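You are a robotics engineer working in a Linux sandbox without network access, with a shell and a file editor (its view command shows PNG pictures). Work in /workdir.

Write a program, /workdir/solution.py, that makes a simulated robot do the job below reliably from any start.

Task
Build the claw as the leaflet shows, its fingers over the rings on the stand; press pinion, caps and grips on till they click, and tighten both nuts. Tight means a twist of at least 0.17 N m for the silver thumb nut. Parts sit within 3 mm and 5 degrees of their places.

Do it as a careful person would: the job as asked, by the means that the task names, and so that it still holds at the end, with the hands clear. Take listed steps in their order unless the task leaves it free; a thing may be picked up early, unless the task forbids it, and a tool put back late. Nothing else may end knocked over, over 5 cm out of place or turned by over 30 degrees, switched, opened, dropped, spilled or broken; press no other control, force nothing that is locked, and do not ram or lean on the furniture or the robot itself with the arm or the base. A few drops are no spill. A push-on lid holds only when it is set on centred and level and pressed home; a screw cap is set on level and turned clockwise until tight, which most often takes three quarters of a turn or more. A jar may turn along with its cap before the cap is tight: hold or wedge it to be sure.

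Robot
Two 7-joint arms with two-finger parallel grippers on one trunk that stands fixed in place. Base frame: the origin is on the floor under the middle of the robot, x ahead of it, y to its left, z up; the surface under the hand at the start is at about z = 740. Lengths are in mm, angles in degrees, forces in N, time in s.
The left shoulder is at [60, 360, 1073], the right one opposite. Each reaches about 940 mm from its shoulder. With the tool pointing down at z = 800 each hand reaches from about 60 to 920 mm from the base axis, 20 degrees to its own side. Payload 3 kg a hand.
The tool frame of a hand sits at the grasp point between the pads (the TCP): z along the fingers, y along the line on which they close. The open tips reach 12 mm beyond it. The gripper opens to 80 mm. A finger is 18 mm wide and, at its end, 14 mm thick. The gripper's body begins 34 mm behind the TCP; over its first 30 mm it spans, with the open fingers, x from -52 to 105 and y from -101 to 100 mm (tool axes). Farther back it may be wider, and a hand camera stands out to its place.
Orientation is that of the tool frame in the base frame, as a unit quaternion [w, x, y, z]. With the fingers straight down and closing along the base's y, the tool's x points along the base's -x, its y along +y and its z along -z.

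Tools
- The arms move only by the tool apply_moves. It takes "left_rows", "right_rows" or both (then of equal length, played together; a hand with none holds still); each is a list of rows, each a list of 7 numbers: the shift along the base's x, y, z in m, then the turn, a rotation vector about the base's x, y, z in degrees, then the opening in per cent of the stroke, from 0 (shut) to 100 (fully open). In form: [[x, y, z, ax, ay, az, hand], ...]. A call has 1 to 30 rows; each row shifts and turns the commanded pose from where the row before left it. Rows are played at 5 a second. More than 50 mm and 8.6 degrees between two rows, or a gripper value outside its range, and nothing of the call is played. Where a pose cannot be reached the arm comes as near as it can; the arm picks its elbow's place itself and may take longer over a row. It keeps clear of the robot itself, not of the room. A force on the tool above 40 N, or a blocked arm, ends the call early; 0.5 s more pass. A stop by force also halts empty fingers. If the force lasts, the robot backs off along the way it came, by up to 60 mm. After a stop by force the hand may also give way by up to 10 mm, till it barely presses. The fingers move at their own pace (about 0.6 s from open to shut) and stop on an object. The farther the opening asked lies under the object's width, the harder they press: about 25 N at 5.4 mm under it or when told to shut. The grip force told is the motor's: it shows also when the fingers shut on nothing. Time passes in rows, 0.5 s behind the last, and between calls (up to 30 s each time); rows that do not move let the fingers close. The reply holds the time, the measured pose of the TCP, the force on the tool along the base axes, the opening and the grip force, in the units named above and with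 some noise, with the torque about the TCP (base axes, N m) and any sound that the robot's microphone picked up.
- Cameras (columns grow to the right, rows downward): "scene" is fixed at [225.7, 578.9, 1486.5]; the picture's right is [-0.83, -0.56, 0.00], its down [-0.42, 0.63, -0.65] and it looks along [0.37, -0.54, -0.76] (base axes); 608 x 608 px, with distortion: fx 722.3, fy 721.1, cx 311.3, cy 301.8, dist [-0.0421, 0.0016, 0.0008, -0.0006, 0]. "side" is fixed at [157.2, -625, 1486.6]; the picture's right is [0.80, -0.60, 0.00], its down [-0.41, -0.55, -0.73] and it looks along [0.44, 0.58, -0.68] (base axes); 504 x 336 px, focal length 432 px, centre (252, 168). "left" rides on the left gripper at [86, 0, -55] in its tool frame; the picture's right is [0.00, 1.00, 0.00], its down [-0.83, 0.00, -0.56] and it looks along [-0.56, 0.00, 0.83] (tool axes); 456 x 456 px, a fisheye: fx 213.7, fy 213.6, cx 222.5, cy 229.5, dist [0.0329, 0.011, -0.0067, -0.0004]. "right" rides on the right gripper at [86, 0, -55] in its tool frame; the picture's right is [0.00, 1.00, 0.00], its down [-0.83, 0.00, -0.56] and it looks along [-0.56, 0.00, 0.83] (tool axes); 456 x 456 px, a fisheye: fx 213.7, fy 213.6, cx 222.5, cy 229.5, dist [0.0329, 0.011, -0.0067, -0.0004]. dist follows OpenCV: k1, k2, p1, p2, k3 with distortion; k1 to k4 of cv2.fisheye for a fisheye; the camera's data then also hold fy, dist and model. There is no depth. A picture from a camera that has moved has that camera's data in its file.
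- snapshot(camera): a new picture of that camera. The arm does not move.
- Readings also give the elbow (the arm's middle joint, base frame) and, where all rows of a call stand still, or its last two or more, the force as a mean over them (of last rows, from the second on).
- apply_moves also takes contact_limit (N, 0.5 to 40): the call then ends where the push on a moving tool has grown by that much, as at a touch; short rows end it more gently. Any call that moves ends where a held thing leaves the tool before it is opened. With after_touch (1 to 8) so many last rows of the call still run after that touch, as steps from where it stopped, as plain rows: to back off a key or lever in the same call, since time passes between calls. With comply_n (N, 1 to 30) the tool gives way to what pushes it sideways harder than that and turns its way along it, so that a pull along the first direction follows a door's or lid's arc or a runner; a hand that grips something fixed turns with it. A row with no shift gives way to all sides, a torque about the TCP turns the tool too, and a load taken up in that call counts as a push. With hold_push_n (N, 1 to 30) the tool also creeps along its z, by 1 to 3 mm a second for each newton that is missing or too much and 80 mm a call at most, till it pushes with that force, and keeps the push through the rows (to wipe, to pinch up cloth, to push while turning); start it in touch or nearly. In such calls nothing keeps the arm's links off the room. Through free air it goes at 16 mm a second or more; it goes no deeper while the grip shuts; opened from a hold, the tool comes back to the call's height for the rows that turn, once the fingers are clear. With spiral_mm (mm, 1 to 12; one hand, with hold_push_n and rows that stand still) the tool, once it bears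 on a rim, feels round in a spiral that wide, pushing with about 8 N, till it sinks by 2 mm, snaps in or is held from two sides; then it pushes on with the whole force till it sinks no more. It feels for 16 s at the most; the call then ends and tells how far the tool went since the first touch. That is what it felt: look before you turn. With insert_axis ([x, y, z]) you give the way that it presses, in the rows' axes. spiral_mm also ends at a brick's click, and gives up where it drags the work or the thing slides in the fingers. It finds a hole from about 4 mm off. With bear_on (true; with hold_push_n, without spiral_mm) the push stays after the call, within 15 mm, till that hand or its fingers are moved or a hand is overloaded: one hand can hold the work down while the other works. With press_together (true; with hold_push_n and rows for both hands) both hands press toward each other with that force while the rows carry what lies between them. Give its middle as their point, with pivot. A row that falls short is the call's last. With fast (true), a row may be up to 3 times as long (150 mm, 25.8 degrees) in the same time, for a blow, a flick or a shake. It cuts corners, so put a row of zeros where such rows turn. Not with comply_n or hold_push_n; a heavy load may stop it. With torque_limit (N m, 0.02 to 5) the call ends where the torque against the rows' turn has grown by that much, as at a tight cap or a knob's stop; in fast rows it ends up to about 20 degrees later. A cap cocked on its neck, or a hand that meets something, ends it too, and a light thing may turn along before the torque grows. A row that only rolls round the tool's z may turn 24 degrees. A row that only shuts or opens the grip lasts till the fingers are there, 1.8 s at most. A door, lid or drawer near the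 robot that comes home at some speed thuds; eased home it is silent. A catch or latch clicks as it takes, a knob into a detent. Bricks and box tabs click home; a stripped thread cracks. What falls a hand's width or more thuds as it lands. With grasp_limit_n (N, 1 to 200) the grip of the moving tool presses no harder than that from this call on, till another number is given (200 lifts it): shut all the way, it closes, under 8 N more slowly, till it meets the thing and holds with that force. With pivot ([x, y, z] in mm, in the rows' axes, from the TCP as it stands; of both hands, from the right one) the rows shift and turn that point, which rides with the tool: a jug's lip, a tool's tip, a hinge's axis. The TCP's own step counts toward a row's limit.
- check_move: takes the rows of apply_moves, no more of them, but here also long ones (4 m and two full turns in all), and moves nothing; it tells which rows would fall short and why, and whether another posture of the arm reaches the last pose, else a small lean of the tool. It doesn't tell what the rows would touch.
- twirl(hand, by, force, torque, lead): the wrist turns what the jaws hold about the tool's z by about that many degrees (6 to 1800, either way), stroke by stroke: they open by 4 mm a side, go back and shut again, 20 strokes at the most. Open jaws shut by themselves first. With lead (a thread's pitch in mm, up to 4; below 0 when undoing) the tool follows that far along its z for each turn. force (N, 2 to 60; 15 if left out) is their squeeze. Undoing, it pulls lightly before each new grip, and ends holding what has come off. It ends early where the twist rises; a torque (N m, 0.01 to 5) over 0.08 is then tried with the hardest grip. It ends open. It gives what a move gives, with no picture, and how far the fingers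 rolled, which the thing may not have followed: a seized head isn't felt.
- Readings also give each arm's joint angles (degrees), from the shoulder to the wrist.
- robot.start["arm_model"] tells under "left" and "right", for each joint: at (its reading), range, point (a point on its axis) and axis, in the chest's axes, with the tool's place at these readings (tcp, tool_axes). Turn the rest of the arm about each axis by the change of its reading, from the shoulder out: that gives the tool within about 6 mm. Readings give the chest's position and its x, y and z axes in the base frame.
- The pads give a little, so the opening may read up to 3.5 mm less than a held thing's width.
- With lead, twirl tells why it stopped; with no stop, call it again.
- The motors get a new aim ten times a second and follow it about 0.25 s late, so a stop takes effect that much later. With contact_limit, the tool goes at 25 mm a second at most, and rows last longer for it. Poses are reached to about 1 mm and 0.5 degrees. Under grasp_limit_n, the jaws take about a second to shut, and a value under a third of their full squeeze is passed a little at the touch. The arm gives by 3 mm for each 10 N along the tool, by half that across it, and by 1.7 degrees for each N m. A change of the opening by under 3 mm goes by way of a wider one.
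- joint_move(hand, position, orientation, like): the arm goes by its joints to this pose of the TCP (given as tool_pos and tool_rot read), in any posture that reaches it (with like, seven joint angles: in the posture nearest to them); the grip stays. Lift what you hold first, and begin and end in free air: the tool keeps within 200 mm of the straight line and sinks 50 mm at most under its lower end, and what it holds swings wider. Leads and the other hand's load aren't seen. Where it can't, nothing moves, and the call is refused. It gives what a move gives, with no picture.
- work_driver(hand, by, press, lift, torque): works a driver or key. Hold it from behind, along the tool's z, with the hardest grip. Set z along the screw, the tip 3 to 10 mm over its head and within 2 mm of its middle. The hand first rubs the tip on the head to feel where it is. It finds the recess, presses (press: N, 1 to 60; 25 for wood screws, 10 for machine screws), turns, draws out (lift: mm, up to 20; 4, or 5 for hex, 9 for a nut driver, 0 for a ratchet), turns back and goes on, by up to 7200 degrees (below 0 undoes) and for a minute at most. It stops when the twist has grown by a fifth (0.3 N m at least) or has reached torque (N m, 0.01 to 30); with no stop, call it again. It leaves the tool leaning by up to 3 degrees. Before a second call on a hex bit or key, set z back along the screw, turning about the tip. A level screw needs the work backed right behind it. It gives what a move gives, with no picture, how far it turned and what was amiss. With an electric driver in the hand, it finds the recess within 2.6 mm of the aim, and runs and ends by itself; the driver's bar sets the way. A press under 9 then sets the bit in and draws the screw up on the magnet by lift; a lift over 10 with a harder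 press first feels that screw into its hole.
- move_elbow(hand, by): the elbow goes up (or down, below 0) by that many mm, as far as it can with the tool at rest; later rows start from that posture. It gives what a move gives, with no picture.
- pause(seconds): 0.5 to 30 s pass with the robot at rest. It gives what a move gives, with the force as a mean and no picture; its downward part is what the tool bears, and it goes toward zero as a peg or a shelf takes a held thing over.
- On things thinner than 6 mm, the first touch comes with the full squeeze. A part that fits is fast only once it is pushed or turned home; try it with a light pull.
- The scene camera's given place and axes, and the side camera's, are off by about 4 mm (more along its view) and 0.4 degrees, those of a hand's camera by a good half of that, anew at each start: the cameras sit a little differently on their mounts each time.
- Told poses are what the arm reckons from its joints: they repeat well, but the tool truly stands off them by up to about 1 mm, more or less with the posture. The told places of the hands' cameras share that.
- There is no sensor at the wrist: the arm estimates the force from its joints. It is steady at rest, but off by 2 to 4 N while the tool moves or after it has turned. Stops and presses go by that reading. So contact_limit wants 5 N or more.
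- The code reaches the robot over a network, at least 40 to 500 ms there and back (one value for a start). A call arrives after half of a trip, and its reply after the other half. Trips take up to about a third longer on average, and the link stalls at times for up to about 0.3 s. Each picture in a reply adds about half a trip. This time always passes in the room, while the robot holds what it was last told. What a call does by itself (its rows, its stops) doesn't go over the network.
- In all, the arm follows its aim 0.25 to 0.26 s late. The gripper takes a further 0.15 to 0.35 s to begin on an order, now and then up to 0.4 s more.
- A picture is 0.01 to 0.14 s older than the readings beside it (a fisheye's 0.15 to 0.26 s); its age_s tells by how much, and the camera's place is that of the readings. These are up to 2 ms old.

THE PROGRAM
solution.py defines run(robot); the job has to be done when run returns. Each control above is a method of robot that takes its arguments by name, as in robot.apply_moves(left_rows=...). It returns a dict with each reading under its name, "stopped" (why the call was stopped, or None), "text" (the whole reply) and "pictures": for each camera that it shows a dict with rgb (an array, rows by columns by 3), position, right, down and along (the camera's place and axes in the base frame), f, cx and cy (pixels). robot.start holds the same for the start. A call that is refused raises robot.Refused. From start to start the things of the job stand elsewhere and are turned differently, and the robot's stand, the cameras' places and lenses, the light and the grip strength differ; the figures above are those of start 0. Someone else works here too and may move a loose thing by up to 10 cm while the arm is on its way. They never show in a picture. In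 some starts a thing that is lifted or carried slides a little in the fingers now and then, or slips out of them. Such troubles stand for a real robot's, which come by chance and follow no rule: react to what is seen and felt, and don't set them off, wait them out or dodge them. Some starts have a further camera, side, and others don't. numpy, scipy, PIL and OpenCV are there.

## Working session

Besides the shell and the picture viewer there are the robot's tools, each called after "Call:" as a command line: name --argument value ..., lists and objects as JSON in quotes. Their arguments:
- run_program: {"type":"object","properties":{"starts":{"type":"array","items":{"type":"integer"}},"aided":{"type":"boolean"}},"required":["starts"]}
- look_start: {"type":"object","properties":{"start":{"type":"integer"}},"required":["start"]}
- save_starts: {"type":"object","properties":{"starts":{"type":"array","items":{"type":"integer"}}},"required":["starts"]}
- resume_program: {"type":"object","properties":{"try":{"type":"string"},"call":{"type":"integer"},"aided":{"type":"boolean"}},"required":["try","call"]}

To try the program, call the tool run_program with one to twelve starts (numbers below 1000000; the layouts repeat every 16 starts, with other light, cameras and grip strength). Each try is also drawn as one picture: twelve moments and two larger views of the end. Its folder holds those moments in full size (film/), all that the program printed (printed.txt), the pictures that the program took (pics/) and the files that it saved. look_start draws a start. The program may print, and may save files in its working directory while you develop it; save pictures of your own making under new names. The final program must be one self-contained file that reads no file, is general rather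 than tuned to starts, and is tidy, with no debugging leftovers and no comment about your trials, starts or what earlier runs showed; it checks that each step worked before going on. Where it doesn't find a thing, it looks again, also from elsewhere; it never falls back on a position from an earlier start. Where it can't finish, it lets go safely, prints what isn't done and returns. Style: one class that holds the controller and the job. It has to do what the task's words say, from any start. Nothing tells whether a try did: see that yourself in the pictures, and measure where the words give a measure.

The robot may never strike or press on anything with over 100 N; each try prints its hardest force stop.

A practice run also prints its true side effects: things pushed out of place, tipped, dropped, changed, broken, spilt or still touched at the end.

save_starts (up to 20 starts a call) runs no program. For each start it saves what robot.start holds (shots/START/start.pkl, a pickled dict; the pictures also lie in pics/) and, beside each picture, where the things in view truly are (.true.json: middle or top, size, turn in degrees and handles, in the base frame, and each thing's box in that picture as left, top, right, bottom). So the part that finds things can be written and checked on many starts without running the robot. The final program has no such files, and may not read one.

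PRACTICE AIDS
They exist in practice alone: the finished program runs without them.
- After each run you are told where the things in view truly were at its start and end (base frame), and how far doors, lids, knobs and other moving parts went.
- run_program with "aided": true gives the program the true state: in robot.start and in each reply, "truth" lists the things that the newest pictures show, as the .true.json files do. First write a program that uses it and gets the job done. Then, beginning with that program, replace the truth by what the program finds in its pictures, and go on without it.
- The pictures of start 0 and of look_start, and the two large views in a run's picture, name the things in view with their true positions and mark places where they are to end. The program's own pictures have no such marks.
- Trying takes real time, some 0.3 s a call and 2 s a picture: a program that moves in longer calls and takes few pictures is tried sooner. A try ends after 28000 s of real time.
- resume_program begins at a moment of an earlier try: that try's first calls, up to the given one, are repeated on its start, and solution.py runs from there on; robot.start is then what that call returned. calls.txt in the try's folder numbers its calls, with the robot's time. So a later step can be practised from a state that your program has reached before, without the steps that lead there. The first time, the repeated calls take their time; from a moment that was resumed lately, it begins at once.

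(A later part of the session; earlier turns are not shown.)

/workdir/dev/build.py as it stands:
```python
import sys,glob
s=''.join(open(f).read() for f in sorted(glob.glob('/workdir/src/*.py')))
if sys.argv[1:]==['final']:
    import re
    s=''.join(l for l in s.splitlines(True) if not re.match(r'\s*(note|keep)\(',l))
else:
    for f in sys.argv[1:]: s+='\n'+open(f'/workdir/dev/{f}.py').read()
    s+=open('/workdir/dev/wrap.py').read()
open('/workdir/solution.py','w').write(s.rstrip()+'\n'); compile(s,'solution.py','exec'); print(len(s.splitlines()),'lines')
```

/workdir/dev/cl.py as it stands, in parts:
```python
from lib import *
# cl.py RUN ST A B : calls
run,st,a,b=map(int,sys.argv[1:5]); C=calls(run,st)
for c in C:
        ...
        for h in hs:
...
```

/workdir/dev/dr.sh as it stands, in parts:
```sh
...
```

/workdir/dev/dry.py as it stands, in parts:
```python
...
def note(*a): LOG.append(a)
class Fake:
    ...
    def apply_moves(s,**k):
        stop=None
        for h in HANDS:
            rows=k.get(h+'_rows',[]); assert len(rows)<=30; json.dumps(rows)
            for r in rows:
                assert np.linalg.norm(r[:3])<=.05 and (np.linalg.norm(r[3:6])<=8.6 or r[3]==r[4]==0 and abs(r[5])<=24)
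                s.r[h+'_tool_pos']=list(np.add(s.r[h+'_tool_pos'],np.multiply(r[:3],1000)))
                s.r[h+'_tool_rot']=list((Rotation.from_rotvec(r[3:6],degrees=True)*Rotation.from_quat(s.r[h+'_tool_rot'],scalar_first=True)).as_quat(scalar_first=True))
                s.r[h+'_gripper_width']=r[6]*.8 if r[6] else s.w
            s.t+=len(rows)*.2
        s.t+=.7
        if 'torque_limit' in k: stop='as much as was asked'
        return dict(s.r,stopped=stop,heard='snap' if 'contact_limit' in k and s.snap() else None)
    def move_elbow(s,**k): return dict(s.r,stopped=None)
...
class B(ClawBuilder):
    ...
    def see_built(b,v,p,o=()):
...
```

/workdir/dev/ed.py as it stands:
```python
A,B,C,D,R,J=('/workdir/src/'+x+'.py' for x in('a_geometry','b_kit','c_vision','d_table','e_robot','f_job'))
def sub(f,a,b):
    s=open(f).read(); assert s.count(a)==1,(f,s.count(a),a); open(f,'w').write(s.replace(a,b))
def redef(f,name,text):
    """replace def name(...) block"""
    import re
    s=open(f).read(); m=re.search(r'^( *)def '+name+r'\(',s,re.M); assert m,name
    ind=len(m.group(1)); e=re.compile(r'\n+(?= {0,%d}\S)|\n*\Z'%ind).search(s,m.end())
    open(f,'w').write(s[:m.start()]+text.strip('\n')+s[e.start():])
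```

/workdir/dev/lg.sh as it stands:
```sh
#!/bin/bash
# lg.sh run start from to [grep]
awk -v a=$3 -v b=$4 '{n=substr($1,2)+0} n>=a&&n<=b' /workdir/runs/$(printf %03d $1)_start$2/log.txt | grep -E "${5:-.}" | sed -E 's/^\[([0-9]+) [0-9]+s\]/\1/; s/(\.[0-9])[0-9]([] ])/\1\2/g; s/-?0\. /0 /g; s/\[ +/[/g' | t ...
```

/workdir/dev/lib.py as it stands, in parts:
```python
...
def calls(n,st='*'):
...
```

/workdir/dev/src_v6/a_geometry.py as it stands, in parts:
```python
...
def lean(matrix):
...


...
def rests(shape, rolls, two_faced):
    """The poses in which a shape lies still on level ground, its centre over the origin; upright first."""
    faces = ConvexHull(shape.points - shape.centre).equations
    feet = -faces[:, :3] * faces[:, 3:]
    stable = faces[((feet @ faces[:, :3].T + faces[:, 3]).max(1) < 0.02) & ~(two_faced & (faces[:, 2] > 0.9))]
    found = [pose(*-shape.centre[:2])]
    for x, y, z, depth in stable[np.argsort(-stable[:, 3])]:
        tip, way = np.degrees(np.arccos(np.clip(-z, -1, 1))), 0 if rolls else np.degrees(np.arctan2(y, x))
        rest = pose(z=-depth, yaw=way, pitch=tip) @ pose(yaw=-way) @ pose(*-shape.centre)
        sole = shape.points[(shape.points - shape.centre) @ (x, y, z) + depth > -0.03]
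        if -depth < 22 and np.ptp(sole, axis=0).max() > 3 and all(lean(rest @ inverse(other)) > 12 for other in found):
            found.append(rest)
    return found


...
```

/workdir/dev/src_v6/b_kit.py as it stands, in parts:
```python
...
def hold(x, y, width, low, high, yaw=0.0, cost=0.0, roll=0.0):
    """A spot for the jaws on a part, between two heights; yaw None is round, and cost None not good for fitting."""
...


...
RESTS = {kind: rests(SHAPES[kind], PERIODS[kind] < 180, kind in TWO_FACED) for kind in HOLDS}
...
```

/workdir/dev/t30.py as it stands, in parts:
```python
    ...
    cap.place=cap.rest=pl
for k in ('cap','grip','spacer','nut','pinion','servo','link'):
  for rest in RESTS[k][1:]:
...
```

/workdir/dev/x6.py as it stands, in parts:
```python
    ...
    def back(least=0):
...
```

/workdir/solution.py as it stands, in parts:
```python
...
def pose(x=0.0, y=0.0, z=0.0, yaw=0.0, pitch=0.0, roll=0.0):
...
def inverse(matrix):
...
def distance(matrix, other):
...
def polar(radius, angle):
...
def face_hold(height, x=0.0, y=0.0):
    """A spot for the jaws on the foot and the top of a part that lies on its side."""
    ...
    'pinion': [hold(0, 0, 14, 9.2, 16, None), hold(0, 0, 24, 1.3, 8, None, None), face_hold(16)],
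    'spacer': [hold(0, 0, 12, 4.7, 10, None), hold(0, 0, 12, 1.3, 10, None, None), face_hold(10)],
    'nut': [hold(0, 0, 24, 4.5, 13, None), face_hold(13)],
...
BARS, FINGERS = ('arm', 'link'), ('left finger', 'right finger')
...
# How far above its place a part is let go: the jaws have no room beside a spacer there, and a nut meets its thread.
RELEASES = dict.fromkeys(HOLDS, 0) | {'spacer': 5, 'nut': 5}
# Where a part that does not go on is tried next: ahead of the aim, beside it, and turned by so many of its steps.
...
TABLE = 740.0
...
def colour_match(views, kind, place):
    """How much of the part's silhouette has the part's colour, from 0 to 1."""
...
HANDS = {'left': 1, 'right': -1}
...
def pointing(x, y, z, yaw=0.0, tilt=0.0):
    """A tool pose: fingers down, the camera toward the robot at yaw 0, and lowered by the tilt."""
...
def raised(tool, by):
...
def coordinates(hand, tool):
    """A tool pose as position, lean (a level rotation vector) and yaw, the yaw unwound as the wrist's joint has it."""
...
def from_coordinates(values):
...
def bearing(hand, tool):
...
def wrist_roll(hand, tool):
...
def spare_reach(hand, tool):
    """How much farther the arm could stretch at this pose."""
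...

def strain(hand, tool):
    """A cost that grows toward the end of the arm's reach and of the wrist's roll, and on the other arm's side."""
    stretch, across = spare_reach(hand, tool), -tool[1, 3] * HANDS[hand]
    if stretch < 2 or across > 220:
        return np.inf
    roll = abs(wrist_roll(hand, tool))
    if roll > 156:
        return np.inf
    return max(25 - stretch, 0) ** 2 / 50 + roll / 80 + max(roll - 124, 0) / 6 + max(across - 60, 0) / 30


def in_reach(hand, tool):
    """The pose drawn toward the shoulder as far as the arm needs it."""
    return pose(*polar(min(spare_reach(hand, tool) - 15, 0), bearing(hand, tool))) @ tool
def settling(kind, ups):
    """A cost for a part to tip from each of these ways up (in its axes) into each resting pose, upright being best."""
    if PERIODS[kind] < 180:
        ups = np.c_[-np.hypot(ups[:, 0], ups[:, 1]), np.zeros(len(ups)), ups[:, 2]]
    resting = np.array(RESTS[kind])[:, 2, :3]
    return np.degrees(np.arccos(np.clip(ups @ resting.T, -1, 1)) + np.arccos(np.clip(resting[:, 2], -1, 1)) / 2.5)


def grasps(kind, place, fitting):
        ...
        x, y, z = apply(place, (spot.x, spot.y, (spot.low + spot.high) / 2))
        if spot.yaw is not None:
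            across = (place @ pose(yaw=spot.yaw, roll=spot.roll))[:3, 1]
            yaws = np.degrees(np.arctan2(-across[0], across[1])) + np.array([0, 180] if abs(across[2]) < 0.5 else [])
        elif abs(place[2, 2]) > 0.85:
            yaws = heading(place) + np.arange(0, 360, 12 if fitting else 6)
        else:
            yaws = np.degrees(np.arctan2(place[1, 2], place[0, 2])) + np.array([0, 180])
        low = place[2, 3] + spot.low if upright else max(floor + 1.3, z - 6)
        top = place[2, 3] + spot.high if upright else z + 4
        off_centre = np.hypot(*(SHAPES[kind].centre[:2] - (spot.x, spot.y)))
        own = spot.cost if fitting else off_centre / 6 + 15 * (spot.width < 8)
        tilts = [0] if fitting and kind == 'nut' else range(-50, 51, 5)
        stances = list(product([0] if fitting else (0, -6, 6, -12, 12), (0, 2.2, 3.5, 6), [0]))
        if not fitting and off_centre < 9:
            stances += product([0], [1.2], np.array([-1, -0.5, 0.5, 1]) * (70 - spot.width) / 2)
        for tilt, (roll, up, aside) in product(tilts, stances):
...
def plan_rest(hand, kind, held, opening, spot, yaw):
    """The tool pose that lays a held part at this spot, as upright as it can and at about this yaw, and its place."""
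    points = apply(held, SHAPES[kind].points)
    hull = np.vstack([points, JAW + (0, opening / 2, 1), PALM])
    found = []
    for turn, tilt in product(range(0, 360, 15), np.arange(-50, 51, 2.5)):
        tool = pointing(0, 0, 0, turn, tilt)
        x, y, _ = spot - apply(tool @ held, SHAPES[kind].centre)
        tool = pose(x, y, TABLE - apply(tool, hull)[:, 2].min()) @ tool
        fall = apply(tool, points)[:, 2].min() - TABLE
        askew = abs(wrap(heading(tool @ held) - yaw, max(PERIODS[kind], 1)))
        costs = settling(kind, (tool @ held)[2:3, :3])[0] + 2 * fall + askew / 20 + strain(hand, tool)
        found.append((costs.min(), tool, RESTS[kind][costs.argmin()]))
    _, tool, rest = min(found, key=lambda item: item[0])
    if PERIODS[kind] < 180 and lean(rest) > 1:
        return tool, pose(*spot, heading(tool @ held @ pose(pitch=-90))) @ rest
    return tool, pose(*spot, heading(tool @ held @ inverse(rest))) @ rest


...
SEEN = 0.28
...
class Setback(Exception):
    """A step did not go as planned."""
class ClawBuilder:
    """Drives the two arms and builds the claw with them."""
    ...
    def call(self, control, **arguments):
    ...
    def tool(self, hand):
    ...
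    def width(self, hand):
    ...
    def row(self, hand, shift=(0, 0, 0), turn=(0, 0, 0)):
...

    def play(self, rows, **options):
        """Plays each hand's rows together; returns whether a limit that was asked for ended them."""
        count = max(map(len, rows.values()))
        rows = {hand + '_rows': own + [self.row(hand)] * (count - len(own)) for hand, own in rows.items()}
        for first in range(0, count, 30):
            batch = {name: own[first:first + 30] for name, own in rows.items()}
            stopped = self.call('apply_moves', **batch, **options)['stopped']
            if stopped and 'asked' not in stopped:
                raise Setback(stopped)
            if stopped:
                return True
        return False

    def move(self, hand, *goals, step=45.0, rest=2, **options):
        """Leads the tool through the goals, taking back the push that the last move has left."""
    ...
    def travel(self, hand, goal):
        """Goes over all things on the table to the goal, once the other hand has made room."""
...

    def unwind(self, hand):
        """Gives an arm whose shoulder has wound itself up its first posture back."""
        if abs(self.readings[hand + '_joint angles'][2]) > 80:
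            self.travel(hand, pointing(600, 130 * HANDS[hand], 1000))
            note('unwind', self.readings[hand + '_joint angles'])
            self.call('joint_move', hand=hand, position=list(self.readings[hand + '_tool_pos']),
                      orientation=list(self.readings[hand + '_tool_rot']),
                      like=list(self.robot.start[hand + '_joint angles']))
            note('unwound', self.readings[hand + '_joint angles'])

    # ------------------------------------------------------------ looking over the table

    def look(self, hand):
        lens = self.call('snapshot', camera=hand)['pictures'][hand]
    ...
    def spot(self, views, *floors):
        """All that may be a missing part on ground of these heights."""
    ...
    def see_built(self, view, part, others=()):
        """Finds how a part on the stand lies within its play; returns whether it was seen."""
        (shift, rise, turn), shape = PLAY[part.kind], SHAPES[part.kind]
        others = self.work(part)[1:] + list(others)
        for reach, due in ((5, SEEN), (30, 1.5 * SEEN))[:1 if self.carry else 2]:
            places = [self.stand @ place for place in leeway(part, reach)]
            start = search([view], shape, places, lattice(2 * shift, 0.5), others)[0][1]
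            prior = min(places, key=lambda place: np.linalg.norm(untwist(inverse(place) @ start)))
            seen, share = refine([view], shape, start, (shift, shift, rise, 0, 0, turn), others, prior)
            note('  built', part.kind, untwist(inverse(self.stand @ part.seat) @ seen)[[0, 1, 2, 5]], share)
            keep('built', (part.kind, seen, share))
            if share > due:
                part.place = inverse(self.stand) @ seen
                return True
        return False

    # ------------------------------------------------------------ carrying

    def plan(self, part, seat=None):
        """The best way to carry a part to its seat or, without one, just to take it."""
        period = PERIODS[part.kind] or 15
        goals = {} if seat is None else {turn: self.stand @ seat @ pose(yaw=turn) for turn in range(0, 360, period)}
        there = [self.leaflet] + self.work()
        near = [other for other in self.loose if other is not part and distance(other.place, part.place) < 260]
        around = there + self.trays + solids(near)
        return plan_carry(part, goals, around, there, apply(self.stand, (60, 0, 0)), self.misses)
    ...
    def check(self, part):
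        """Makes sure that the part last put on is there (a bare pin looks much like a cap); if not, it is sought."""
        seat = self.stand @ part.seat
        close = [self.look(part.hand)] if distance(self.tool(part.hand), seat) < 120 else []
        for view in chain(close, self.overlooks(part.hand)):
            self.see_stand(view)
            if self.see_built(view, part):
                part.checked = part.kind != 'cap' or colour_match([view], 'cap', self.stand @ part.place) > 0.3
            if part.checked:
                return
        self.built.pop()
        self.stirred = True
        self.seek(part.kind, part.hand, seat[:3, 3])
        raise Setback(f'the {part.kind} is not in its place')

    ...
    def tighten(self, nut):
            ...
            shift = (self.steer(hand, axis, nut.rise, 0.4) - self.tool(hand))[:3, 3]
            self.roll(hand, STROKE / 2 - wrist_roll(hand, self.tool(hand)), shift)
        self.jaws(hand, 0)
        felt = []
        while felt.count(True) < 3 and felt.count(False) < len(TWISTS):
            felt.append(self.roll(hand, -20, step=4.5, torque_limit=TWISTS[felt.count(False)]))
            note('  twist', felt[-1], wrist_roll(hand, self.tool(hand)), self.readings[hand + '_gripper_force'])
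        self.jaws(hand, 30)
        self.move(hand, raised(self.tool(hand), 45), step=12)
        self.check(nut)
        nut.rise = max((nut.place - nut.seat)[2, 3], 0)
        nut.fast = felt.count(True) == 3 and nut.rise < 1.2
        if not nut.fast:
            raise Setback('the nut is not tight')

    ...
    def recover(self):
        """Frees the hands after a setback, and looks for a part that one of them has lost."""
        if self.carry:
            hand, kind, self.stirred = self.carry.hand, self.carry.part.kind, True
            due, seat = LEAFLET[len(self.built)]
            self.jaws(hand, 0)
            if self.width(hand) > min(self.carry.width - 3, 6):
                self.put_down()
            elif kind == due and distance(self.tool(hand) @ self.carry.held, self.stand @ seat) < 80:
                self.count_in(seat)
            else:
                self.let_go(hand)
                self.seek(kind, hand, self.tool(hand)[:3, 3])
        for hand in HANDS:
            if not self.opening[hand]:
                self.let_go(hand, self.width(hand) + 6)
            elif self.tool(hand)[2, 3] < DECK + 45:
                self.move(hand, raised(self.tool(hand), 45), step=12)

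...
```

```bash
cd /workdir
dev/dr.sh 22 214 215 217 220 221 | cut -c1-420; cd dev; python cl.py 22 208 136 140; python cl.py 22 211 397 400;  python cl.py 22 211 462 466; ./lg.sh 22 211 388 400; ./lg.sh 22 208 132 141; ./lg.sh 22 211 459 467
```

```text
== 214: 135 rel inf;145 put 0;189 
   DROP cover [ 16 -23 75];206 F[672 -81 751] 0.73 0.73 L6;206 !cover is not in its place;206 rel inf;211 !jaws met something beside the cover;212 rel inf;222 put 4;264 
   DROP nut [-66 -97 74];273 F[591 -92 749] 0.73 0.57 L180;273 rel inf;282 put 102;285 rel inf;287 !nut other;288 rel inf;298 put 37;301 rel inf;311 F[454 -19 748] 0.62 0.61 L0;311 !nut gone;342 
   DROP nut [ -60 -114 76];409 F[685 6 804] 0.27 0.21 L47;409 rel inf;473 F[384 24 750] 0.27 0.21 L36;473 !nut gone;473 rel inf;539 F[387 27 752] 0.46 0.35 L89;539 !nut gone;539 rel inf;549 put 36;552 rel inf;554 !nut other;576 rel 102;586 put 0;616 
   DROP right finger [ 81 181 75];625 F[734 219 748] 0.79 0.78 L0;651 
   DROP cap [78 40 75];668 F[714 68 806] 0.57 0.45 L33;668 !cap is not in its place;668 rel inf;677 put 11;686 !cap other;687 rel inf;697 put 12;
== 215: 36 F[ 812 -220 749] 0.32 0.31 L14;45 
   DROP servo [ 83 -169 75];68 !servo gone;93 
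   DROP arm [-17 214 75];102 F[621 256 748] 0.72 0.71 L0;129 
   DROP arm [ 16 198 75];139 F[626 237 748] 0.72 0.71 L0;202 
   DROP link [ 72 -35 42];217 !stopped in row 3 (right hand): the held thing left the ;226 F[ 535 -105 745] 0.72 0.68 L0;274 
   DROP spacer [-34 -1 74];290 F[582 31 794] 0.72 0.57 L2;290 !spacer is not in its place;290 rel 15;300 put 2;310 !link on the stand is not to be seen;335 
   DROP cover [ 16 -11 75];351 F[645 51 803] 0.78 0.62 L14;351 !cover is not in its place;351 rel inf;354 !cover other;354 rel inf;358 !jaws met something beside the cover;359 rel inf;363 !jaws met something beside the cover;365 !GIVEUP cover;375 !link on the stand is not to be seen;382 !link on the stand is not to be seen;388 !link on the stand is not to be seen;394 !link on the stand is not to be seen;400 !link on 
== 217: 98 
   DROP pinion [ -23 -287 74];107 F[ 654 -319 751] 0.38 0.36 L0;162 rel inf;172 put 0;179 drawn [-39.69 -0.33 0.19] 4.2;191 put 0;201 
   DROP spacer [56 -1 59];272 F[794 -77 759] 0.32 0.26 L90;272 !spacer is not in its place;291 rel inf;356 F[796 -58 758] 0.22 0.22 L0;356 !spacer gone;420 F[ 896 -114 820] 0.39 0.3 L38;420 !spacer gone;420 rel inf;485 F[801 345 746] 0.27 0.21 L90;485 !spacer gone;485 rel inf;488 !spacer other;545 F[778 -31 801] 0.21 0.21 L0;545 rel 3;610 F[778 12 801] 0.23 0.22 L0;610 !spacer gone;612 !GIVEUP spacer;632 rel 53;642 p
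   DROP right finger [ 91 -37 57];681 F[ 746 -152 753] 0.75 0.6 L129;681 !right finger is not in its place;681 rel inf;686 !jaws met something beside the right finger;687 rel inf;692 !right finger other;749 F[ 745 -153 753] 0.69 0.55 L129;749 rel inf;756 !jaws met something beside the right finger;759 !GIVEUP right finger;763 ENDT;
== 220: 79 
   DROP arm [ 26 -35 43];95 F[690 -31 799] 0.63 0.43 L10;95 !arm is not in its place;95 rel inf;104 put 0;187 
   DROP spacer [73 68 75];196 F[762 93 745] 0.65 0.65 L0;196 rel 20;205 put 0;313 
   DROP left finger [ 28 231 75];322 F[715 249 748] 0.72 0.72 L0;354 
   DROP right finger [ 91 -38 60];385 
   DROP cap [ 79 -39 58];401 F[632 -34 789] 0.48 0.37 L41;401 !cap is not in its place;401 rel inf;401 !jaws find no good hold on the cap;435 rel inf;435 !jaws find no good hold on the cap;490 F[295 519 746] 0.5 0.4 L82;490 rel inf;494 !left hand fell short of its goal;514 F[ 907 -233 746] 0.43 0.34 L90;514 rel inf;518 !cap other;519 rel inf;525 !cap other;559 F[758 -9 794] 0.35 0.35 L0;559 rel 15;563 !left hand fell
== 221: 113 
   DROP link [-81 141 75];124 F[618 219 754] 0.69 0.53 L82;124 rel inf;133 !left hand fell short of its goal;136 !left hand fell short of its goal;139 !left hand fell short of its goal;144 put 5;160 F[389 244 745] 0.74 0.72 L0;160 !link gone;161 !GIVEUP link;190 
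   DROP spacer [56 -0 61];208 
   DROP spacer [-34 -1 74];224 F[552 24 746] 0.56 0.44 L92;224 !spacer is not in its place;224 rel inf;228 !spacer other;229 rel inf;238 put 22;245 !spacer other;271 
   DROP cover [ 23 -44 75];287 F[725 -84 750] 0.44 0.35 L5;287 !cover is not in its place;287 rel inf;289 !cover other;290 rel inf;295 !jaws met something beside the cover;351 F[728 -81 763] 0.22 0.16 L22;351 rel inf;356 !cover other;358 !GIVEUP cover;362 ENDT;
137 r 6 [  0.2   0.2 -43.4  -0.2   0.    0.1] -> [ 607.  -154.6  783.1    0.2   -0.    77.8] F [ 1.  1. -0.] w 24.2  
139 r 7 [  0.1   0.2 -21.9  -0.2   0.    0.3] 14 -> [ 607.2 -154.7  761.8    0.1    0.1   78.3] F [-0. -0. -1.] w 24.2  
140 r 2 [0. 0. 0. 0. 0. 0.] 200 -> [ 607.2 -154.7  762.5   -0.4   -0.3   78.3] F [ 0. -1. -1.] w 12.0  stopped in row 2 (ri
398 l 6 [  1.8   1.  -44.1  -0.3  -0.    1.5] -> [ 391.1  -28.7  772.4    0.1   -0.2 -180.1] F [-2.  2. -1.] w 56.2  
400 l 7 [ -0.4   0.5 -22.3  -0.1   0.2   0.2] 14 -> [ 391.3  -29.2  752.4   -0.3   -0.  -179.7] F [-0.  0.  7.] w 56.2  
463 r 6 [  0.6  -0.5 -43.   -0.2  -0.2   0.2] -> [ 808.2 -155.2  780.8   -6.3    0.7   -6.2] F [-3.  0.  0.] w 22.7  
465 r 7 [  0.2  -0.3 -22.3   0.3  -0.    0.2] 14 -> [ 808.1 -156.   758.2   -6.     0.3   -5.6] F [-2.  1.  1.] w 22.7  
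466 r 2 [0. 0. 0. 0. 0. 0.] 200 -> [ 808.4 -156.7  759.8   -6.     0.4   -5.6] F [0. 2. 1.] w 11.6  stopped in row 1 (ri
388 RELEASE
393 stand [0.0 -0.2 0.0] z 0.4 0.63
393 built arm [0.2 0.1 0 -0.0] 0.85
393 built arm [-0.3 0.1 0 -0.4] 0.81
393 built link [-0.0 0.2 0 -0.1] 0.63
393 built link [0 0.0 0 -0.2] 0.72
393 line up [('arm', 0.1), ('arm', 0.4), ('link', 0.1), ('link', 0.2)]
393 pick cover left cost 2.8 at [390 -30 740.] grasp [0 0 11.2] tool [0 0 -182.] open 10 10
397 loose [-1.4 -2.0 0 0 0 1.7] 0.8 0.85
399 loose [0.8 0.2 0 0 0 -0.0] 0.7 0.74
400 SETBACK the jaws met something beside the cover
132 stock {'pinion': 1} (740.0,)
132 found pinion [607. -155. 747.] 0.4 0.4 lean 0.0
132 SETBACK the pinion is not in its place
132 ===== 3 pinion
134 stand [0.1 0.1 -0.0] z -0.1 0.64
134 built arm [0.1 0.1 0 -0.0] 0.79
134 built arm [-0.0 0.2 0 -0.3] 0.79
134 line up [('arm', 0.1), ('arm', 0.3)]
134 pick pinion right cost 1.9 at [607. -155. 740.] grasp [0 0 21.2] tool [0 0 78.] open 10 10
136 loose [0.4 0.4 0 0 0 0.1] 0.5 0.59
138 loose [-0.0 0.0 0 0 0 0.1] 0.6 0.62
140 STOPPED stopped in row 2 (right hand): the force on the tool passed its limit at 40 N (the readings are from after the stop); the commanded pose i
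140 SETBACK stopped in row 2 (right hand): the force on the tool passed its limit at 40 N (the readings are from after the stop); the commanded pose i
459 loose [7.6 -1.9 0 0 0 0 ] 0.6 0.65
459 SETBACK the cap lies otherwise than it seemed
460 ===== 9 cap
460 relocate inf
460 pick cap right cost 28.1 at [807. -158. 740.] grasp [0.1 1. 19. ] tool [-6. 1. -6.] open 10 -13
462 loose [0.5 -0.1 0 0 0 0 ] 0.6 0.61
464 loose [0.3 -0.1 0 0 0 0 ] 0.6 0.67
466 STOPPED stopped in row 1 (right hand): the force on the tool passed its limit at 40 N (the readings are from after the stop); the commanded pose i
466 SETBACK stopped in row 1 (right hand): the force on the tool passed its limit at 40 N (the readings are from after the stop); the commanded pose i
```

```bash
cd /workdir/dev; python cl.py 22 221 130 144 j | cut -c1-230; python cl.py 22 220 491 496 j | cut -c1-230; python cl.py 22 220 559 572 j | cut -c1-230; python - <<'E'
from lib import *
for st,ns in ((221,(133,)),(220,(563,570))):
    for c in calls(22,st):
        if c['n'] in ns and c['name']=='apply_moves': print(c['n'],[l for l in c['reply']['text'].split('\n') if 'short' in l or 'reach' in l][:3])
E
```

```text
130 l 2 [0. 0. 0. 0. 0. 0.] 6 -> [620.7 224.6 764.9 -24.  -15.9 -55.5] F [ 1.  0. -2.] w 62.0 [   1.   36.   15.  121.   76.   11. -118.]  
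131 l 2 [0. 0. 0. 0. 0. 0.] 200 -> [620.7 224.6 764.9 -24.  -15.9 -55.5] F [ 2.  0. -2.] w 61.5 [   1.   36.   15.  121.   76.   11. -118.]  
132 l 4 [ 0.  0. 25.  0.  0. -0.] -> [620.5 224.3 789.4 -24.  -15.9 -55.5] F [-0.  0. -2.] w 61.5 [   2.   32.   14.  124.   73.   13. -113.]  
133 l 29 [-165.2 -200.1    6.    70.4  -84.2 -116.9] -> [ 480.    54.8  863.5  -23.7  -37.2 -186.1] F [-0. -1. -0.] w 61.5 [ 135.   99.  -76.  146.  142.   60. -208.]  
134 l 2 [0. 0. 0. 0. 0. 0.] 200 -> [ 480.1   54.9  863.5  -23.7  -37.2 -186.1] F [-0. -2. -0.] w 61.5 [ 135.   99.  -76.  146.  142.   60. -208.]  
135 l 1 [0. 0. 0. 0. 0. 0.] 300 -> [ 480.1   54.9  863.5  -23.7  -37.2 -186.1] F [ 0. -2.  1.] w 61.5 [ 135.   99.  -76.  146.  142.   60. -208.]  
136 l 14 [ -28.4 -178.4  -68.1   12.6  -14.5  -31. ] -> [ 480.1   54.9  863.5  -23.7  -37.2 -186.1] F [-0. -2.  0.] w 61.5 [ 135.   99.  -76.  146.  142.   60. -208.]  
137 l 2 [0. 0. 0. 0. 0. 0.] 200 -> [ 480.1   54.9  863.5  -23.7  -37.2 -186.1] F [ 1. -2.  0.] w 61.5 [ 135.   99.  -76.  146.  142.   60. -208.]  
138 l 1 [0. 0. 0. 0. 0. 0.] 300 -> [ 480.1   54.9  863.5  -23.7  -37.2 -186.1] F [ 1. -2.  0.] w 61.5 [ 135.   99.  -76.  146.  142.   60. -208.]  
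139 l 11 [ 34.4 106.6 -68.1  16.  -10.6  -1. ] -> [ 480.8   58.8  863.4  -23.   -37.3 -186.4] F [-1. -0. -2.] w 61.5 [ 135.   99.  -76.  147.  141.   60. -209.]  
140 l 2 [0. 0. 0. 0. 0. 0.] 200 -> [ 480.7   58.6  863.4  -23.   -37.3 -186.3] F [-1. -0. -2.] w 61.5 [ 135.   99.  -76.  147.  141.   60. -209.]  
141 l 1 [0. 0. 0. 0. 0. 0.] 300 -> [ 480.7   58.6  863.4  -23.   -37.3 -186.3] F [-0.  0. -2.] w 61.5 [ 135.   99.  -76.  147.  141.   60. -209.]  
142 l 30 [-73.6 161.5  -0.3 -97.2 143.5 154.9] -> [407.4 220.6 864.2 -42.8  -7.3  34.3] F [ 4. -1.  1.] w 61.5 [108.  19. -95. 160.  94.  57. -33.]  
143 l 13 [-18.4  40.4 -67.7  -8.1  45.7  36. ] -> [389.6 261.  796.1 -47.8   0.2  89.7] F [ 2.  2. -1.] w 61.5 [ 65.  30. -61. 155.  92.  73.  13.]  
144 l 11 [ -0.8  -0.5 -40.7   0.3   0.    0.3] 14 -> [388.2 260.3 755.4 -47.3  -0.1  90.1] F [-1.  0.  0.] w 61.5 [ 59.  38. -53. 152.  99.  76.   9.]  
491 r 14 [-239.9 -400.7   65.2    0.1    0.1    0. ] -> [ 480.  -399.8  999.7    0.1    0.1    0. ] F [ 2.  0. -2.] w 79.6 [ -8. -16.   3. 148.   1.  49.  -6.]  
492 l 17 [-426.3   39.2 -112.5    0.1  -30.2    0.6] -> [293.6 519.5 822.7   0.2 -30.4   0.6] F [-1. -0.  2.] w 23.1 [ -10.   -4.  -22.  169.  128.   18. -159.]  
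494 l 11 [101.4   9.3  97.4  -0.   30.4  -0.6] -> [372.8 526.4 908.    0.1  -6.4   0.3] F [-1.  0. -0.] w 79.9 [  94.  -13. -118.  136.  163.  -33. -191.]  
495 l 1 [0. 0. 0. 0. 0. 0.] 300 -> [372.7 526.4 908.    0.   -6.5   0.3] F [-1. -0.  0.] w 79.9 [  94.  -14. -118.  136.  163.  -33. -191.]  
496 l 8 [ 107.3 -126.4   92.1   -0.     6.5   -0.3] -> [378.8 519.9 914.3   0.8  -7.3   0.2] F [-1. -2.  1.] w 79.9 [  94.  -12. -116.  136.  164.  -33. -191.]  
560 r 1 [0. 0. 0. 0. 0. 0.] 300 -> [682.7  -2.9 865.   -0.2   0.4 157.7] F [ 1. -0. -2.] w 79.9 [  12.   46.   22.   84.  -20.   54. -117.]  
561 r 23 [-202.7 -396.9  134.8   -0.4   -0.6 -157.7] -> [ 480.2 -399.6  998.9    0.1   -0.1   -0.2] F [ 2.  2. -4.] w 79.9 [ -8. -16.   2. 148.   1.  48.  -6.]  
562 l 1 [0. 0. 0. 0. 0. 0.] 300 -> [471.6 390.  934.6   2.8 -11.9   0.5] F [-1. -1.  0.] w 79.9 [ 146.  -10. -144.  128.  164.  -33. -166.]  
563 l 14 [ 128.4 -260.    65.5   -2.8   11.9   -0.5] -> [475.4 380.8 938.    2.8 -12.5   0.5] F [-2.  0. -0.] w 79.9 [ 147.  -10. -144.  128.  163.  -33. -164.]  
564 l 1 [0. 0. 0. 0. 0. 0.] 300 -> [475.4 381.  937.9   2.7 -12.5   0.5] F [-2.  0. -0.] w 79.9 [ 147.  -10. -144.  128.  163.  -33. -164.]  
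565 l 5 [ 4.6 19.  62.2 -2.6 12.5 -0.5] -> [475.4 380.9 937.9   2.7 -12.5   0.5] F [-2.  0.  0.] w 79.9 [ 147.  -10. -144.  128.  163.  -33. -164.]  
567 l 1 [0. 0. 0. 0. 0. 0.] 300 -> [475.4 380.9 938.    2.7 -12.5   0.5] F [-2.  0.  0.] w 79.9 [ 147.  -10. -144.  128.  163.  -33. -164.]  
568 l 5 [ 4.6 19.1 62.1 -2.6 12.5 -0.5] -> [474.5 381.6 939.1   2.8 -12.5   0.5] F [-2. -0.  0.] w 79.9 [ 146.  -10. -144.  128.  164.  -33. -165.]  
569 r 18 [ 360.   243.3 -168.7    9.2  -19.6   47.1] -> [ 840.1 -156.4  829.6   14.5  -13.4   47.9] F [ 2.  0. -2.] w 27.5 [  4.  58.  13.  71.   1.  36. -39.]  
571 r 6 [  1.3   0.5 -42.5   0.3   0.    0.1] -> [ 841.7 -155.3  787.5   15.1  -13.3   48.3] F [ 0. -1. -2.] w 27.5 [  4.  64.  14.  67.   1.  34. -41.]  
133 ['left hand out of reach, approached as far as the arm can: row 21 (row 21: joint 2, 7 at its end (1 is at the shoulder); short by 13.0 mm and 8.0 degrees)']
563 ['left hand out of reach, approached as far as the arm can: row 3 (row 3: joint 5, 6 at its end (1 is at the shoulder); short by 32.0 mm and 2.0 degrees)']
```

```bash
cd /workdir/dev; grep -c unwound ../runs/*/log.txt | grep -v ":0"; for a in "208 184 190" "215 202 208" "206 635 647" "210 144 150" "213 112 118" "220 354 360" "220 79 84"; do echo $a; ./lg.sh 22 $a "built|line"; done; cat ../runs/0{17,21}*/log.txt | grep -E "built (arm|link|left|right|cover|servo|spacer|nut)" | awk '{k=$4; s=$NF; n[k]++; if(s<0.5)a[k]++; if(s<0.4)b[k]++} END{for(k in n) print k,n[k],a[k],b[k]}'
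```

```text
../runs/012_start19/log.txt:1
../runs/012_start31/log.txt:2
../runs/013_start21/log.txt:1
../runs/013_start24/log.txt:3
../runs/013_start25/log.txt:1
208 184 190
188 built link [0.0 -0.0 0 3.5] 0.35
215 202 208
206 built link [0.0 -0.5 0 -1.3] 0.32
208 built arm [-0.1 0.2 0 0.2] 0.83
208 built arm [0.2 -0.0 0 -0.2] 0.83
208 built link [-0.1 0.0 0 -0.1] 0.68
208 built link [-0.0 0.1 0 -1.3 ] 0.45
208 line up [('arm', 0.2), ('arm', 0.2), ('link', 0.3), ('link', 0.9)]
206 635 647
640 built right finger [1.1 1.2 0 0.1] 0.1
640 built right finger [7.3 28.5 0 -0.5] 0.58
642 built arm [0.5 0.0 0 0.2] 0.73
642 built right finger [7.2 28.4 0 -0.6] 0.58
642 built link [0.0 0.0 0 -0.8] 0.58
642 line up [('arm', 0.2), ('right finger', 29.3), ('link', 1.0)]
210 144 150
148 built link [-0.0 0.1 0 4.7] 0.79
150 built arm [-0.0 -0.2 0 -0.1 ] 0.83
150 built arm [-0.0 -0.1 0 -0.0] 0.85
150 built link [-0.0 -0.1 0 0.1 ] 0.7
150 built link [0.0 0.0 0 5.0] 0.67
150 line up [('arm', 0.1), ('arm', 0.1), ('link', 0.2), ('link', 4.5)]
213 112 118
116 built link [-0.1 -0.1 0 4.2] 0.72
220 354 360
358 built right finger [-0.0 -0.2 0 -0.9] 0.7
220 79 84
83 built arm [0.1 0.0 0 0.4] 0.2
83 built arm [0.1 0.0 0 0.4] 0.2
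left 105 4 1
spacer 42 25 7
servo 40 13 3
nut 82 2 
right 90 3 
arm 169  
link 128 21 1
cover 20  
```

```bash
cd /workdir/dev && cat > /tmp/e4.py <<'E'
from ed import *
sub(B,"'spacer': [hold(0, 0, 12, 4.7, 10, None), hold(0, 0, 12, 1.3, 10, None, None), face_hold(10)],","'spacer': [hold(0, 0, 12, 1.5, 10, None), face_hold(10)],")
sub(B,"{'spacer': 5, 'nut': 5}","{'spacer': 8.2, 'nut': 5}")
sub(R,"np.arccos(np.clip(resting[:, 2], -1, 1)) / 2.5)","np.arccos(np.clip(resting[:, 2], -1, 1)) / 1.7)")
sub(R,"low = place[2, 3] + spot.low if upright else","low = max(place[2, 3] + spot.low, TABLE + 0.4) if upright else")
redef(R,'strain','''
def strain(hand, tool):
    """A cost that grows toward the ends of the arm's reach and roll, on the far side, and as the wrist straightens."""
    stretch, across = spare_reach(hand, tool), -tool[1, 3] * HANDS[hand]
    if stretch < 2 or across > 220:
        return np.inf
    roll = abs(wrist_roll(hand, tool))
    if roll > 156:
        return np.inf
    outward = np.degrees(np.arcsin(tool[:2, 2] @ polar(1, bearing(hand, tool))))
    return (max(25 - stretch, 0) ** 2 / 50 + roll / 80 + max(roll - 124, 0) / 6 + max(across - 60, 0) / 30
            + max(outward - 20, 0) ** 2 / 40)
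''')
sub(R,"""        costs = settling(kind, (tool @ held)[2:3, :3])[0] + 2 * fall + askew / 20 + strain(hand, tool)
""","""        outward = tool[:2, 2] @ polar(1, bearing(hand, tool))
        costs = settling(kind, (tool @ held)[2:3, :3])[0] + 2 * fall + askew / 20 + 5 * outward + strain(hand, tool)
""")
redef(J,'play','''
    def play(self, rows, **options):
        """Plays each hand's rows together; returns whether a limit that was asked for ended them."""
        count = max(map(len, rows.values()))
        rows = {hand + '_rows': own + [self.row(hand)] * (count - len(own)) for hand, own in rows.items()}
        for first in range(0, count, 30):
            batch = {name: own[first:first + 30] for name, own in rows.items()}
            reply = self.call('apply_moves', **batch, **options)
            if reply['stopped'] or 'out of reach' in reply['text']:
                break
        if reply['stopped'] and 'asked' not in reply['stopped']:
            raise Setback(reply['stopped'])
        return bool(reply['stopped'])
''')
redef(J,'unwind','''
    def unwind(self, hand):
        """Gives an arm whose shoulder or wrist has wound itself up its first posture back."""
        joints, goal = np.abs(self.readings[hand + '_joint angles']), pointing(600, 130 * HANDS[hand], 1000)
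        if joints[2] > 80 or joints[4] > 125:
            with suppress(Setback):
                self.travel(hand, goal)
            note('unwind', self.readings[hand + '_joint angles'])
            with suppress(Setback):
                self.call('joint_move', hand=hand, position=goal[:3, 3].tolist(), orientation=[0, 0, 1, 0],
                          like=list(self.robot.start[hand + '_joint angles']))
            note('unwound', self.readings[hand + '_joint angles'])
''')
sub(J,"""            if self.width(hand) > min(self.carry.width - 3, 6):
""","""            if self.width(hand) > min(self.carry.width - 3, 6):
                self.unwind(hand)
""")
sub(J,"""                self.move(hand, raised(self.tool(hand), 45), step=12)

    def advance""","""                self.move(hand, raised(self.tool(hand), 45), step=12)
        for hand in HANDS:
            self.unwind(hand)

    def advance""")
sub(J,'''within its play; returns whether it was seen."""''','''within its play; returns the share of its outline that shows, or 0."""''')
sub(J,"""                part.place = inverse(self.stand) @ seen
                return True
        return False
""","""                part.place = inverse(self.stand) @ seen
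                return share
        return 0

    def see_seated(self, view, part):
        \"\"\"Whether a part is on its seat. A bare pin looks like a cap, and a fallen bar may lie just beside its pins.\"\"\"
        share = self.see_built(view, part)
        if part.kind == 'cap':
            return share > 0 and colour_match([view], 'cap', self.stand @ part.place) > 0.3
        if part.kind in BARS + FINGERS and self.stirred:
            return share > 1.8 * SEEN and distance(part.place, part.seat) < 6
        return share > 0
""")
sub(J,"""            if self.see_built(view, part):
                part.checked = part.kind != 'cap' or colour_match([view], 'cap', self.stand @ part.place) > 0.3
""","""            part.checked = self.see_seated(view, part)
""")
sub(J,"is there (a bare pin looks much like a cap); if not, it is sought.","is there, from up to four sides; if not, it is sought.")
E
PYTHONPATH=. python /tmp/e4.py; sed -i "s/return dict(s.r,stopped=stop,/return dict(s.r,text='',stopped=stop,/" dry.py; python build.py final && python lint.py; awk 'length>120{print FILENAME":"FNR": "$0}' ../solution.py; sed -i "s/'servo','link'):/'servo','link','arm','left finger'):/" t30.py; python t30.py | tail -42
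cat > x7.py <<'E'
def run(robot):
    b = ClawBuilder(robot)
    def J(t): note(t, b.tool('left')[:3, 3].round(), b.readings['left_joint angles'])
    for goals in ([pointing(293, 519, 880, 0, 32), pointing(395, 529, 920)],
                  [from_coordinates(np.array(v, float)) for v in ((620, 224, 860, -24, -16, -55), (455, 24, 860, 20, -43, -190))]):
        try:
            for g in goals: b.travel('left', g); J('at')
        except Setback as s:
            J(str(s))
        b.recover(); J('recovered')
        b.travel('left', pointing(600, 100, 900)); J('ok')
    for yaw in (0, 90, 180, 270):
      for y in (250, 0, -140):
        held = inverse(pointing(0, 0, 12, yaw, -30)) @ pose(yaw=yaw, pitch=-90) @ pose(z=-6)
        goal, place = plan_rest('left', 'cap', held, 13, np.array([400 + yaw * 0.7, y, TABLE]), 0)
        try:
            b.travel('left', pointing(650, 200, 880, yaw - 170, -25)); b.travel('left', raised(goal, 105)); J(str(coordinates('left', goal).round()))
        except Setback as s:
            J(str(s)); b.recover()
E
python build.py x7
```

```text
1973 lines
unused def run
unused def __init__
right finger [0, 90, 130, 90, 168, 147]
pinion [0, 180, 121, 90]
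spacer [0, 90]
nut [0, 180, 37, 90]
cap [0, 180, 90]
grip [0, 90, 180]
0.6930899185880852 89.9999990376984 [ 0.99 -0.14  0.  ] 0.5777192115783691
fit inf
116r t105 o10/10 0 [827.11 -63.31 755.22  -2.16 -14.84  -8.27] 0.2766118049621582
 rest [448.74 -50.   755.22   0.    15.   180.  ] 89.9999990376984 90.0 [455.74 -50.   746.48] [-1.  0.  0.] 0.5830793380737305
fit inf
54r t60 o10/10 0 [448.74 -50.   758.39  -0.   -30.    -0.  ] 0.3110196590423584
 rest [493.04 -61.96 755.42 -33.59  33.59  45.  ] 12.499999999999943 0.0 [485.01 -69.99 740.  ] [0. 0. 1.] 0.582308292388916
fit 1l t0 o10/10
cap 180 ['228 w13 103>90', '55 w13 12>0']
cap 90 ['88 w13 33>0']
grip 90 ['91 w17 35>0']
grip 180 ['227 w17 103>90', '51 w17 12>0']
spacer 90 ['88 w12 33>0']
nut 180 ['229 w24 103>90', '51 w24 12>0']
nut 37 ['4 w24 1>0']
nut 90 ['60 w24 38>37', '3 w24 1>0']
pinion 180 ['223 w24 103>90', '52 w24 12>0']
pinion 121 ['128 w24 91>90', '51 w24 12>0']
pinion 90 ['84 w24 33>0']
servo 90 ['99 w41 40>0']
servo 90 ['59 w41 13>0']
servo 168 ['217 w41 97>90', '53 w41 13>0']
link 90 ['132 w63 13>0']
link 90 ['130 w63 13>0']
link 164 ['219 w63 99>90', '57 w63 13>0']
link 161 ['191 w63 91>90', '56 w63 13>0']
link 158 ['187 w63 91>90', '53 w63 12>0']
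arm 167 ['283 w40 167>167', '284 w40 167>167', '284 w40 167>167', '284 w40 167>167']
arm 90 ['151 w5 10>0']
arm 90 ['151 w5 10>0']
arm 105 ['185 w5 25>0']
arm 105 ['185 w5 25>0']
left finger 90 ['152 w6 5>0']
left finger 90 ['153 w6 10>0']
left finger 130 ['253 w6 50>0']
left finger 168 ['292 w6 90>90', '108 w6 13>0']
2057 lines
```

```bash
cd /workdir/dev && cat > /tmp/e5.py <<'E'
from ed import *
sub(A,"""        if -depth < 22 and np.ptp(sole, axis=0).max() > 3 and all(lean(rest @ inverse(other)) > 12 for other in found):
""","""        steady = np.ptp(sole, axis=0).max() > 3 and (abs(z) > 0.1 or sole[:, 2].max() > shape.centre[2] + 2.5)
        if -depth < 22 and steady and all(lean(rest @ inverse(other)) > 12 for other in found):
""")
E
PYTHONPATH=. python /tmp/e5.py; python -c "
from lib import *
for k in RESTS: print(k,[round(lean(r)) for r in RESTS[k]])"; python build.py x7
```

```text
servo [0, 90, 90, 168]
arm [0, 167, 90, 90, 105, 105]
link [0, 90, 90, 164, 161, 158]
cover [0]
left finger [0, 90, 90, 130, 168]
right finger [0, 90, 130, 90, 168, 147]
pinion [0, 180, 121]
spacer [0, 90]
nut [0, 180, 37, 90]
cap [0, 180, 90]
grip [0, 90, 180]
2058 lines
```

Call:
run_program --starts '[0]' --aided true

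```text
start 0: the program ran to its end; ended at 170 s after 39 calls; force stops 0; side effects: none; picture: runs/023_start0/film.png
truly, at the start (base frame, mm): claw body middle [698.0, -59.0, 775.0], turned -91.0 degrees; blue servo middle [656.0, -244.0, 762.0], turned -143.0 degrees; geared arm middle [513.0, 133.0, 752.0], turned -103.0 degrees; straight link middle [845.0, 188.0, 752.0], turned -171.0 degrees; left claw finger middle [703.0, 211.0, 755.0], turned -169.0 degrees; short brass spacer middle [464.0, -282.0, 745.0], turned -92.0 degrees; geared arm middle [612.0, 162.0, 756.0], turned -90.0 degrees; straight link middle [477.0, 28.0, 752.0], turned -78.0 degrees; right claw finger middle [575.0, 326.0, 751.0], turned -99.0 degrees; short brass spacer middle [506.0, -322.0, 745.0], turned -94.0 degrees; claw cover middle [722.0, -334.0, 754.0], turned -90.0 degrees; red pinion middle [751.0, -189.0, 752.0], turned 159.0 degrees; push-on cap middle [651.0, -440.0, 746.0], turned 2.0 degrees; push-on cap middle [398.0, -269.0, 746.0], turned 110.0 degrees; rubber grip middle [753.0, 95.0, 753.0], turned 88.0 degrees; silver thumb nut middle [636.0, -377.0, 750.0], turned -107.0 degrees
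truly, at the end (base frame, mm): claw body middle [698.0, -59.0, 775.0], turned -91.0 degrees; blue servo middle [656.0, -244.0, 762.0], turned -143.0 degrees; geared arm middle [513.0, 133.0, 752.0], turned -103.0 degrees; straight link middle [845.0, 188.0, 752.0], turned -171.0 degrees; left claw finger middle [703.0, 211.0, 755.0], turned -169.0 degrees; short brass spacer middle [464.0, -282.0, 745.0], turned -92.0 degrees; geared arm middle [612.0, 162.0, 756.0], turned -90.0 degrees; straight link middle [477.0, 28.0, 752.0], turned -78.0 degrees; right claw finger middle [575.0, 326.0, 751.0], turned -99.0 degrees; short brass spacer middle [506.0, -322.0, 745.0], turned -94.0 degrees; claw cover middle [722.0, -334.0, 754.0], turned -90.0 degrees; red pinion middle [751.0, -189.0, 752.0], turned 159.0 degrees; push-on cap middle [651.0, -440.0, 746.0], turned 2.0 degrees; push-on cap middle [398.0, -269.0, 746.0], turned 110.0 degrees; rubber grip middle [753.0, 95.0, 753.0], turned 88.0 degrees; silver thumb nut middle [636.0, -377.0, 750.0], turned -107.0 degrees
```

```bash
cd /workdir; cut -c1-200 runs/023_start0/log.txt
```

```text
[2 7s] the left hand fell short of its goal [371. 455. 911.] [-56.6, -36.4, 57.2, 173.7, 90.0, 29.0, -81.3]
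[2 7s] recovered [371. 455. 911.] [-56.6, -36.4, 57.2, 173.7, 90.0, 29.0, -81.3]
[4 12s] ok [599. 100. 900.] [-94.0, -46.5, 112.9, 113.1, 52.2, 57.8, -6.3]
[6 18s] at [620. 224. 860.] [-134.1, -25.0, 147.0, 126.9, 78.5, 31.2, -106.9]
[8 26s] at [454.  25. 860.] [-50.5, -65.9, 111.7, 138.6, 37.1, 19.8, -150.5]
[11 37s] unwind [-107.5, -17.3, 127.7, 114.8, 16.3, 55.8, 11.9]
[12 41s] unwound [16.2, 11.0, 7.2, 115.4, -1.7, 53.8, 24.2]
[12 41s] recovered [ 599.  130. 1000.] [16.2, 11.0, 7.2, 115.4, -1.7, 53.8, 24.2]
[13 44s] ok [601. 100. 900.] [18.5, 21.8, 7.4, 116.2, -4.0, 42.4, 28.3]
[15 57s] [400. 250. 758.  21.  21. -45.] [400. 250. 864.] [6.0, 6.3, 16.4, 144.2, -15.0, 59.1, -11.2]
[17 68s] [400.   0. 758.  26.  15. -60.] [400.  -0. 864.] [29.5, 26.4, 20.4, 114.3, -14.8, 71.5, -1.2]
[19 78s] [ 400. -140.  758.   29.    8.  -75.] [ 400. -140.  864.] [43.5, 43.6, 19.4, 85.3, -20.5, 84.0, -6.1]
[21 86s] [463. 250. 758.  21.  21. -45.] [463. 250. 863.] [12.8, 13.7, 7.1, 133.1, -15.5, 61.9, -14.2]
[23 93s] [463.   0. 758.  26.  15. -60.] [463.  -0. 863.] [30.3, 32.4, 15.8, 103.6, -16.0, 75.6, -6.0]
[25 101s] the left hand fell short of its goal [ 466. -134.  863.] [42.1, 49.3, 16.8, 74.4, -21.8, 87.6, -11.7]
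[27 109s] [526. 250. 758.  15.  26. -30.] [526. 250. 864.] [10.9, 22.6, 4.9, 118.5, -9.2, 68.6, -8.4]
[29 117s] [526.   0. 758.  26.  15. -60.] [526.   0. 864.] [29.5, 39.4, 13.7, 91.2, -17.6, 80.2, -9.9]
[31 127s] [ 526. -140.  758.   30.   -0.  -90.] [ 525. -139.  862.] [43.4, 55.5, 14.7, 63.5, -29.0, 88.8, -27.8]
[34 141s] [589. 250. 758.  15.  26. -30.] [589. 249. 863.] [8.4, 31.3, 6.8, 104.2, -11.4, 74.1, -8.9]
[36 154s] [589.   0. 758.  26.  15. -60.] [589.   0. 864.] [28.4, 48.7, 13.1, 74.7, -19.8, 86.8, -14.0]
[39 170s] [ 589. -140.  758.   26.  -15. -120.] [ 590. -138.  865.] [42.5, 54.0, 11.7, 67.4, -38.9, 75.2, -54.2]
[39 170s] cpu 4.97
```

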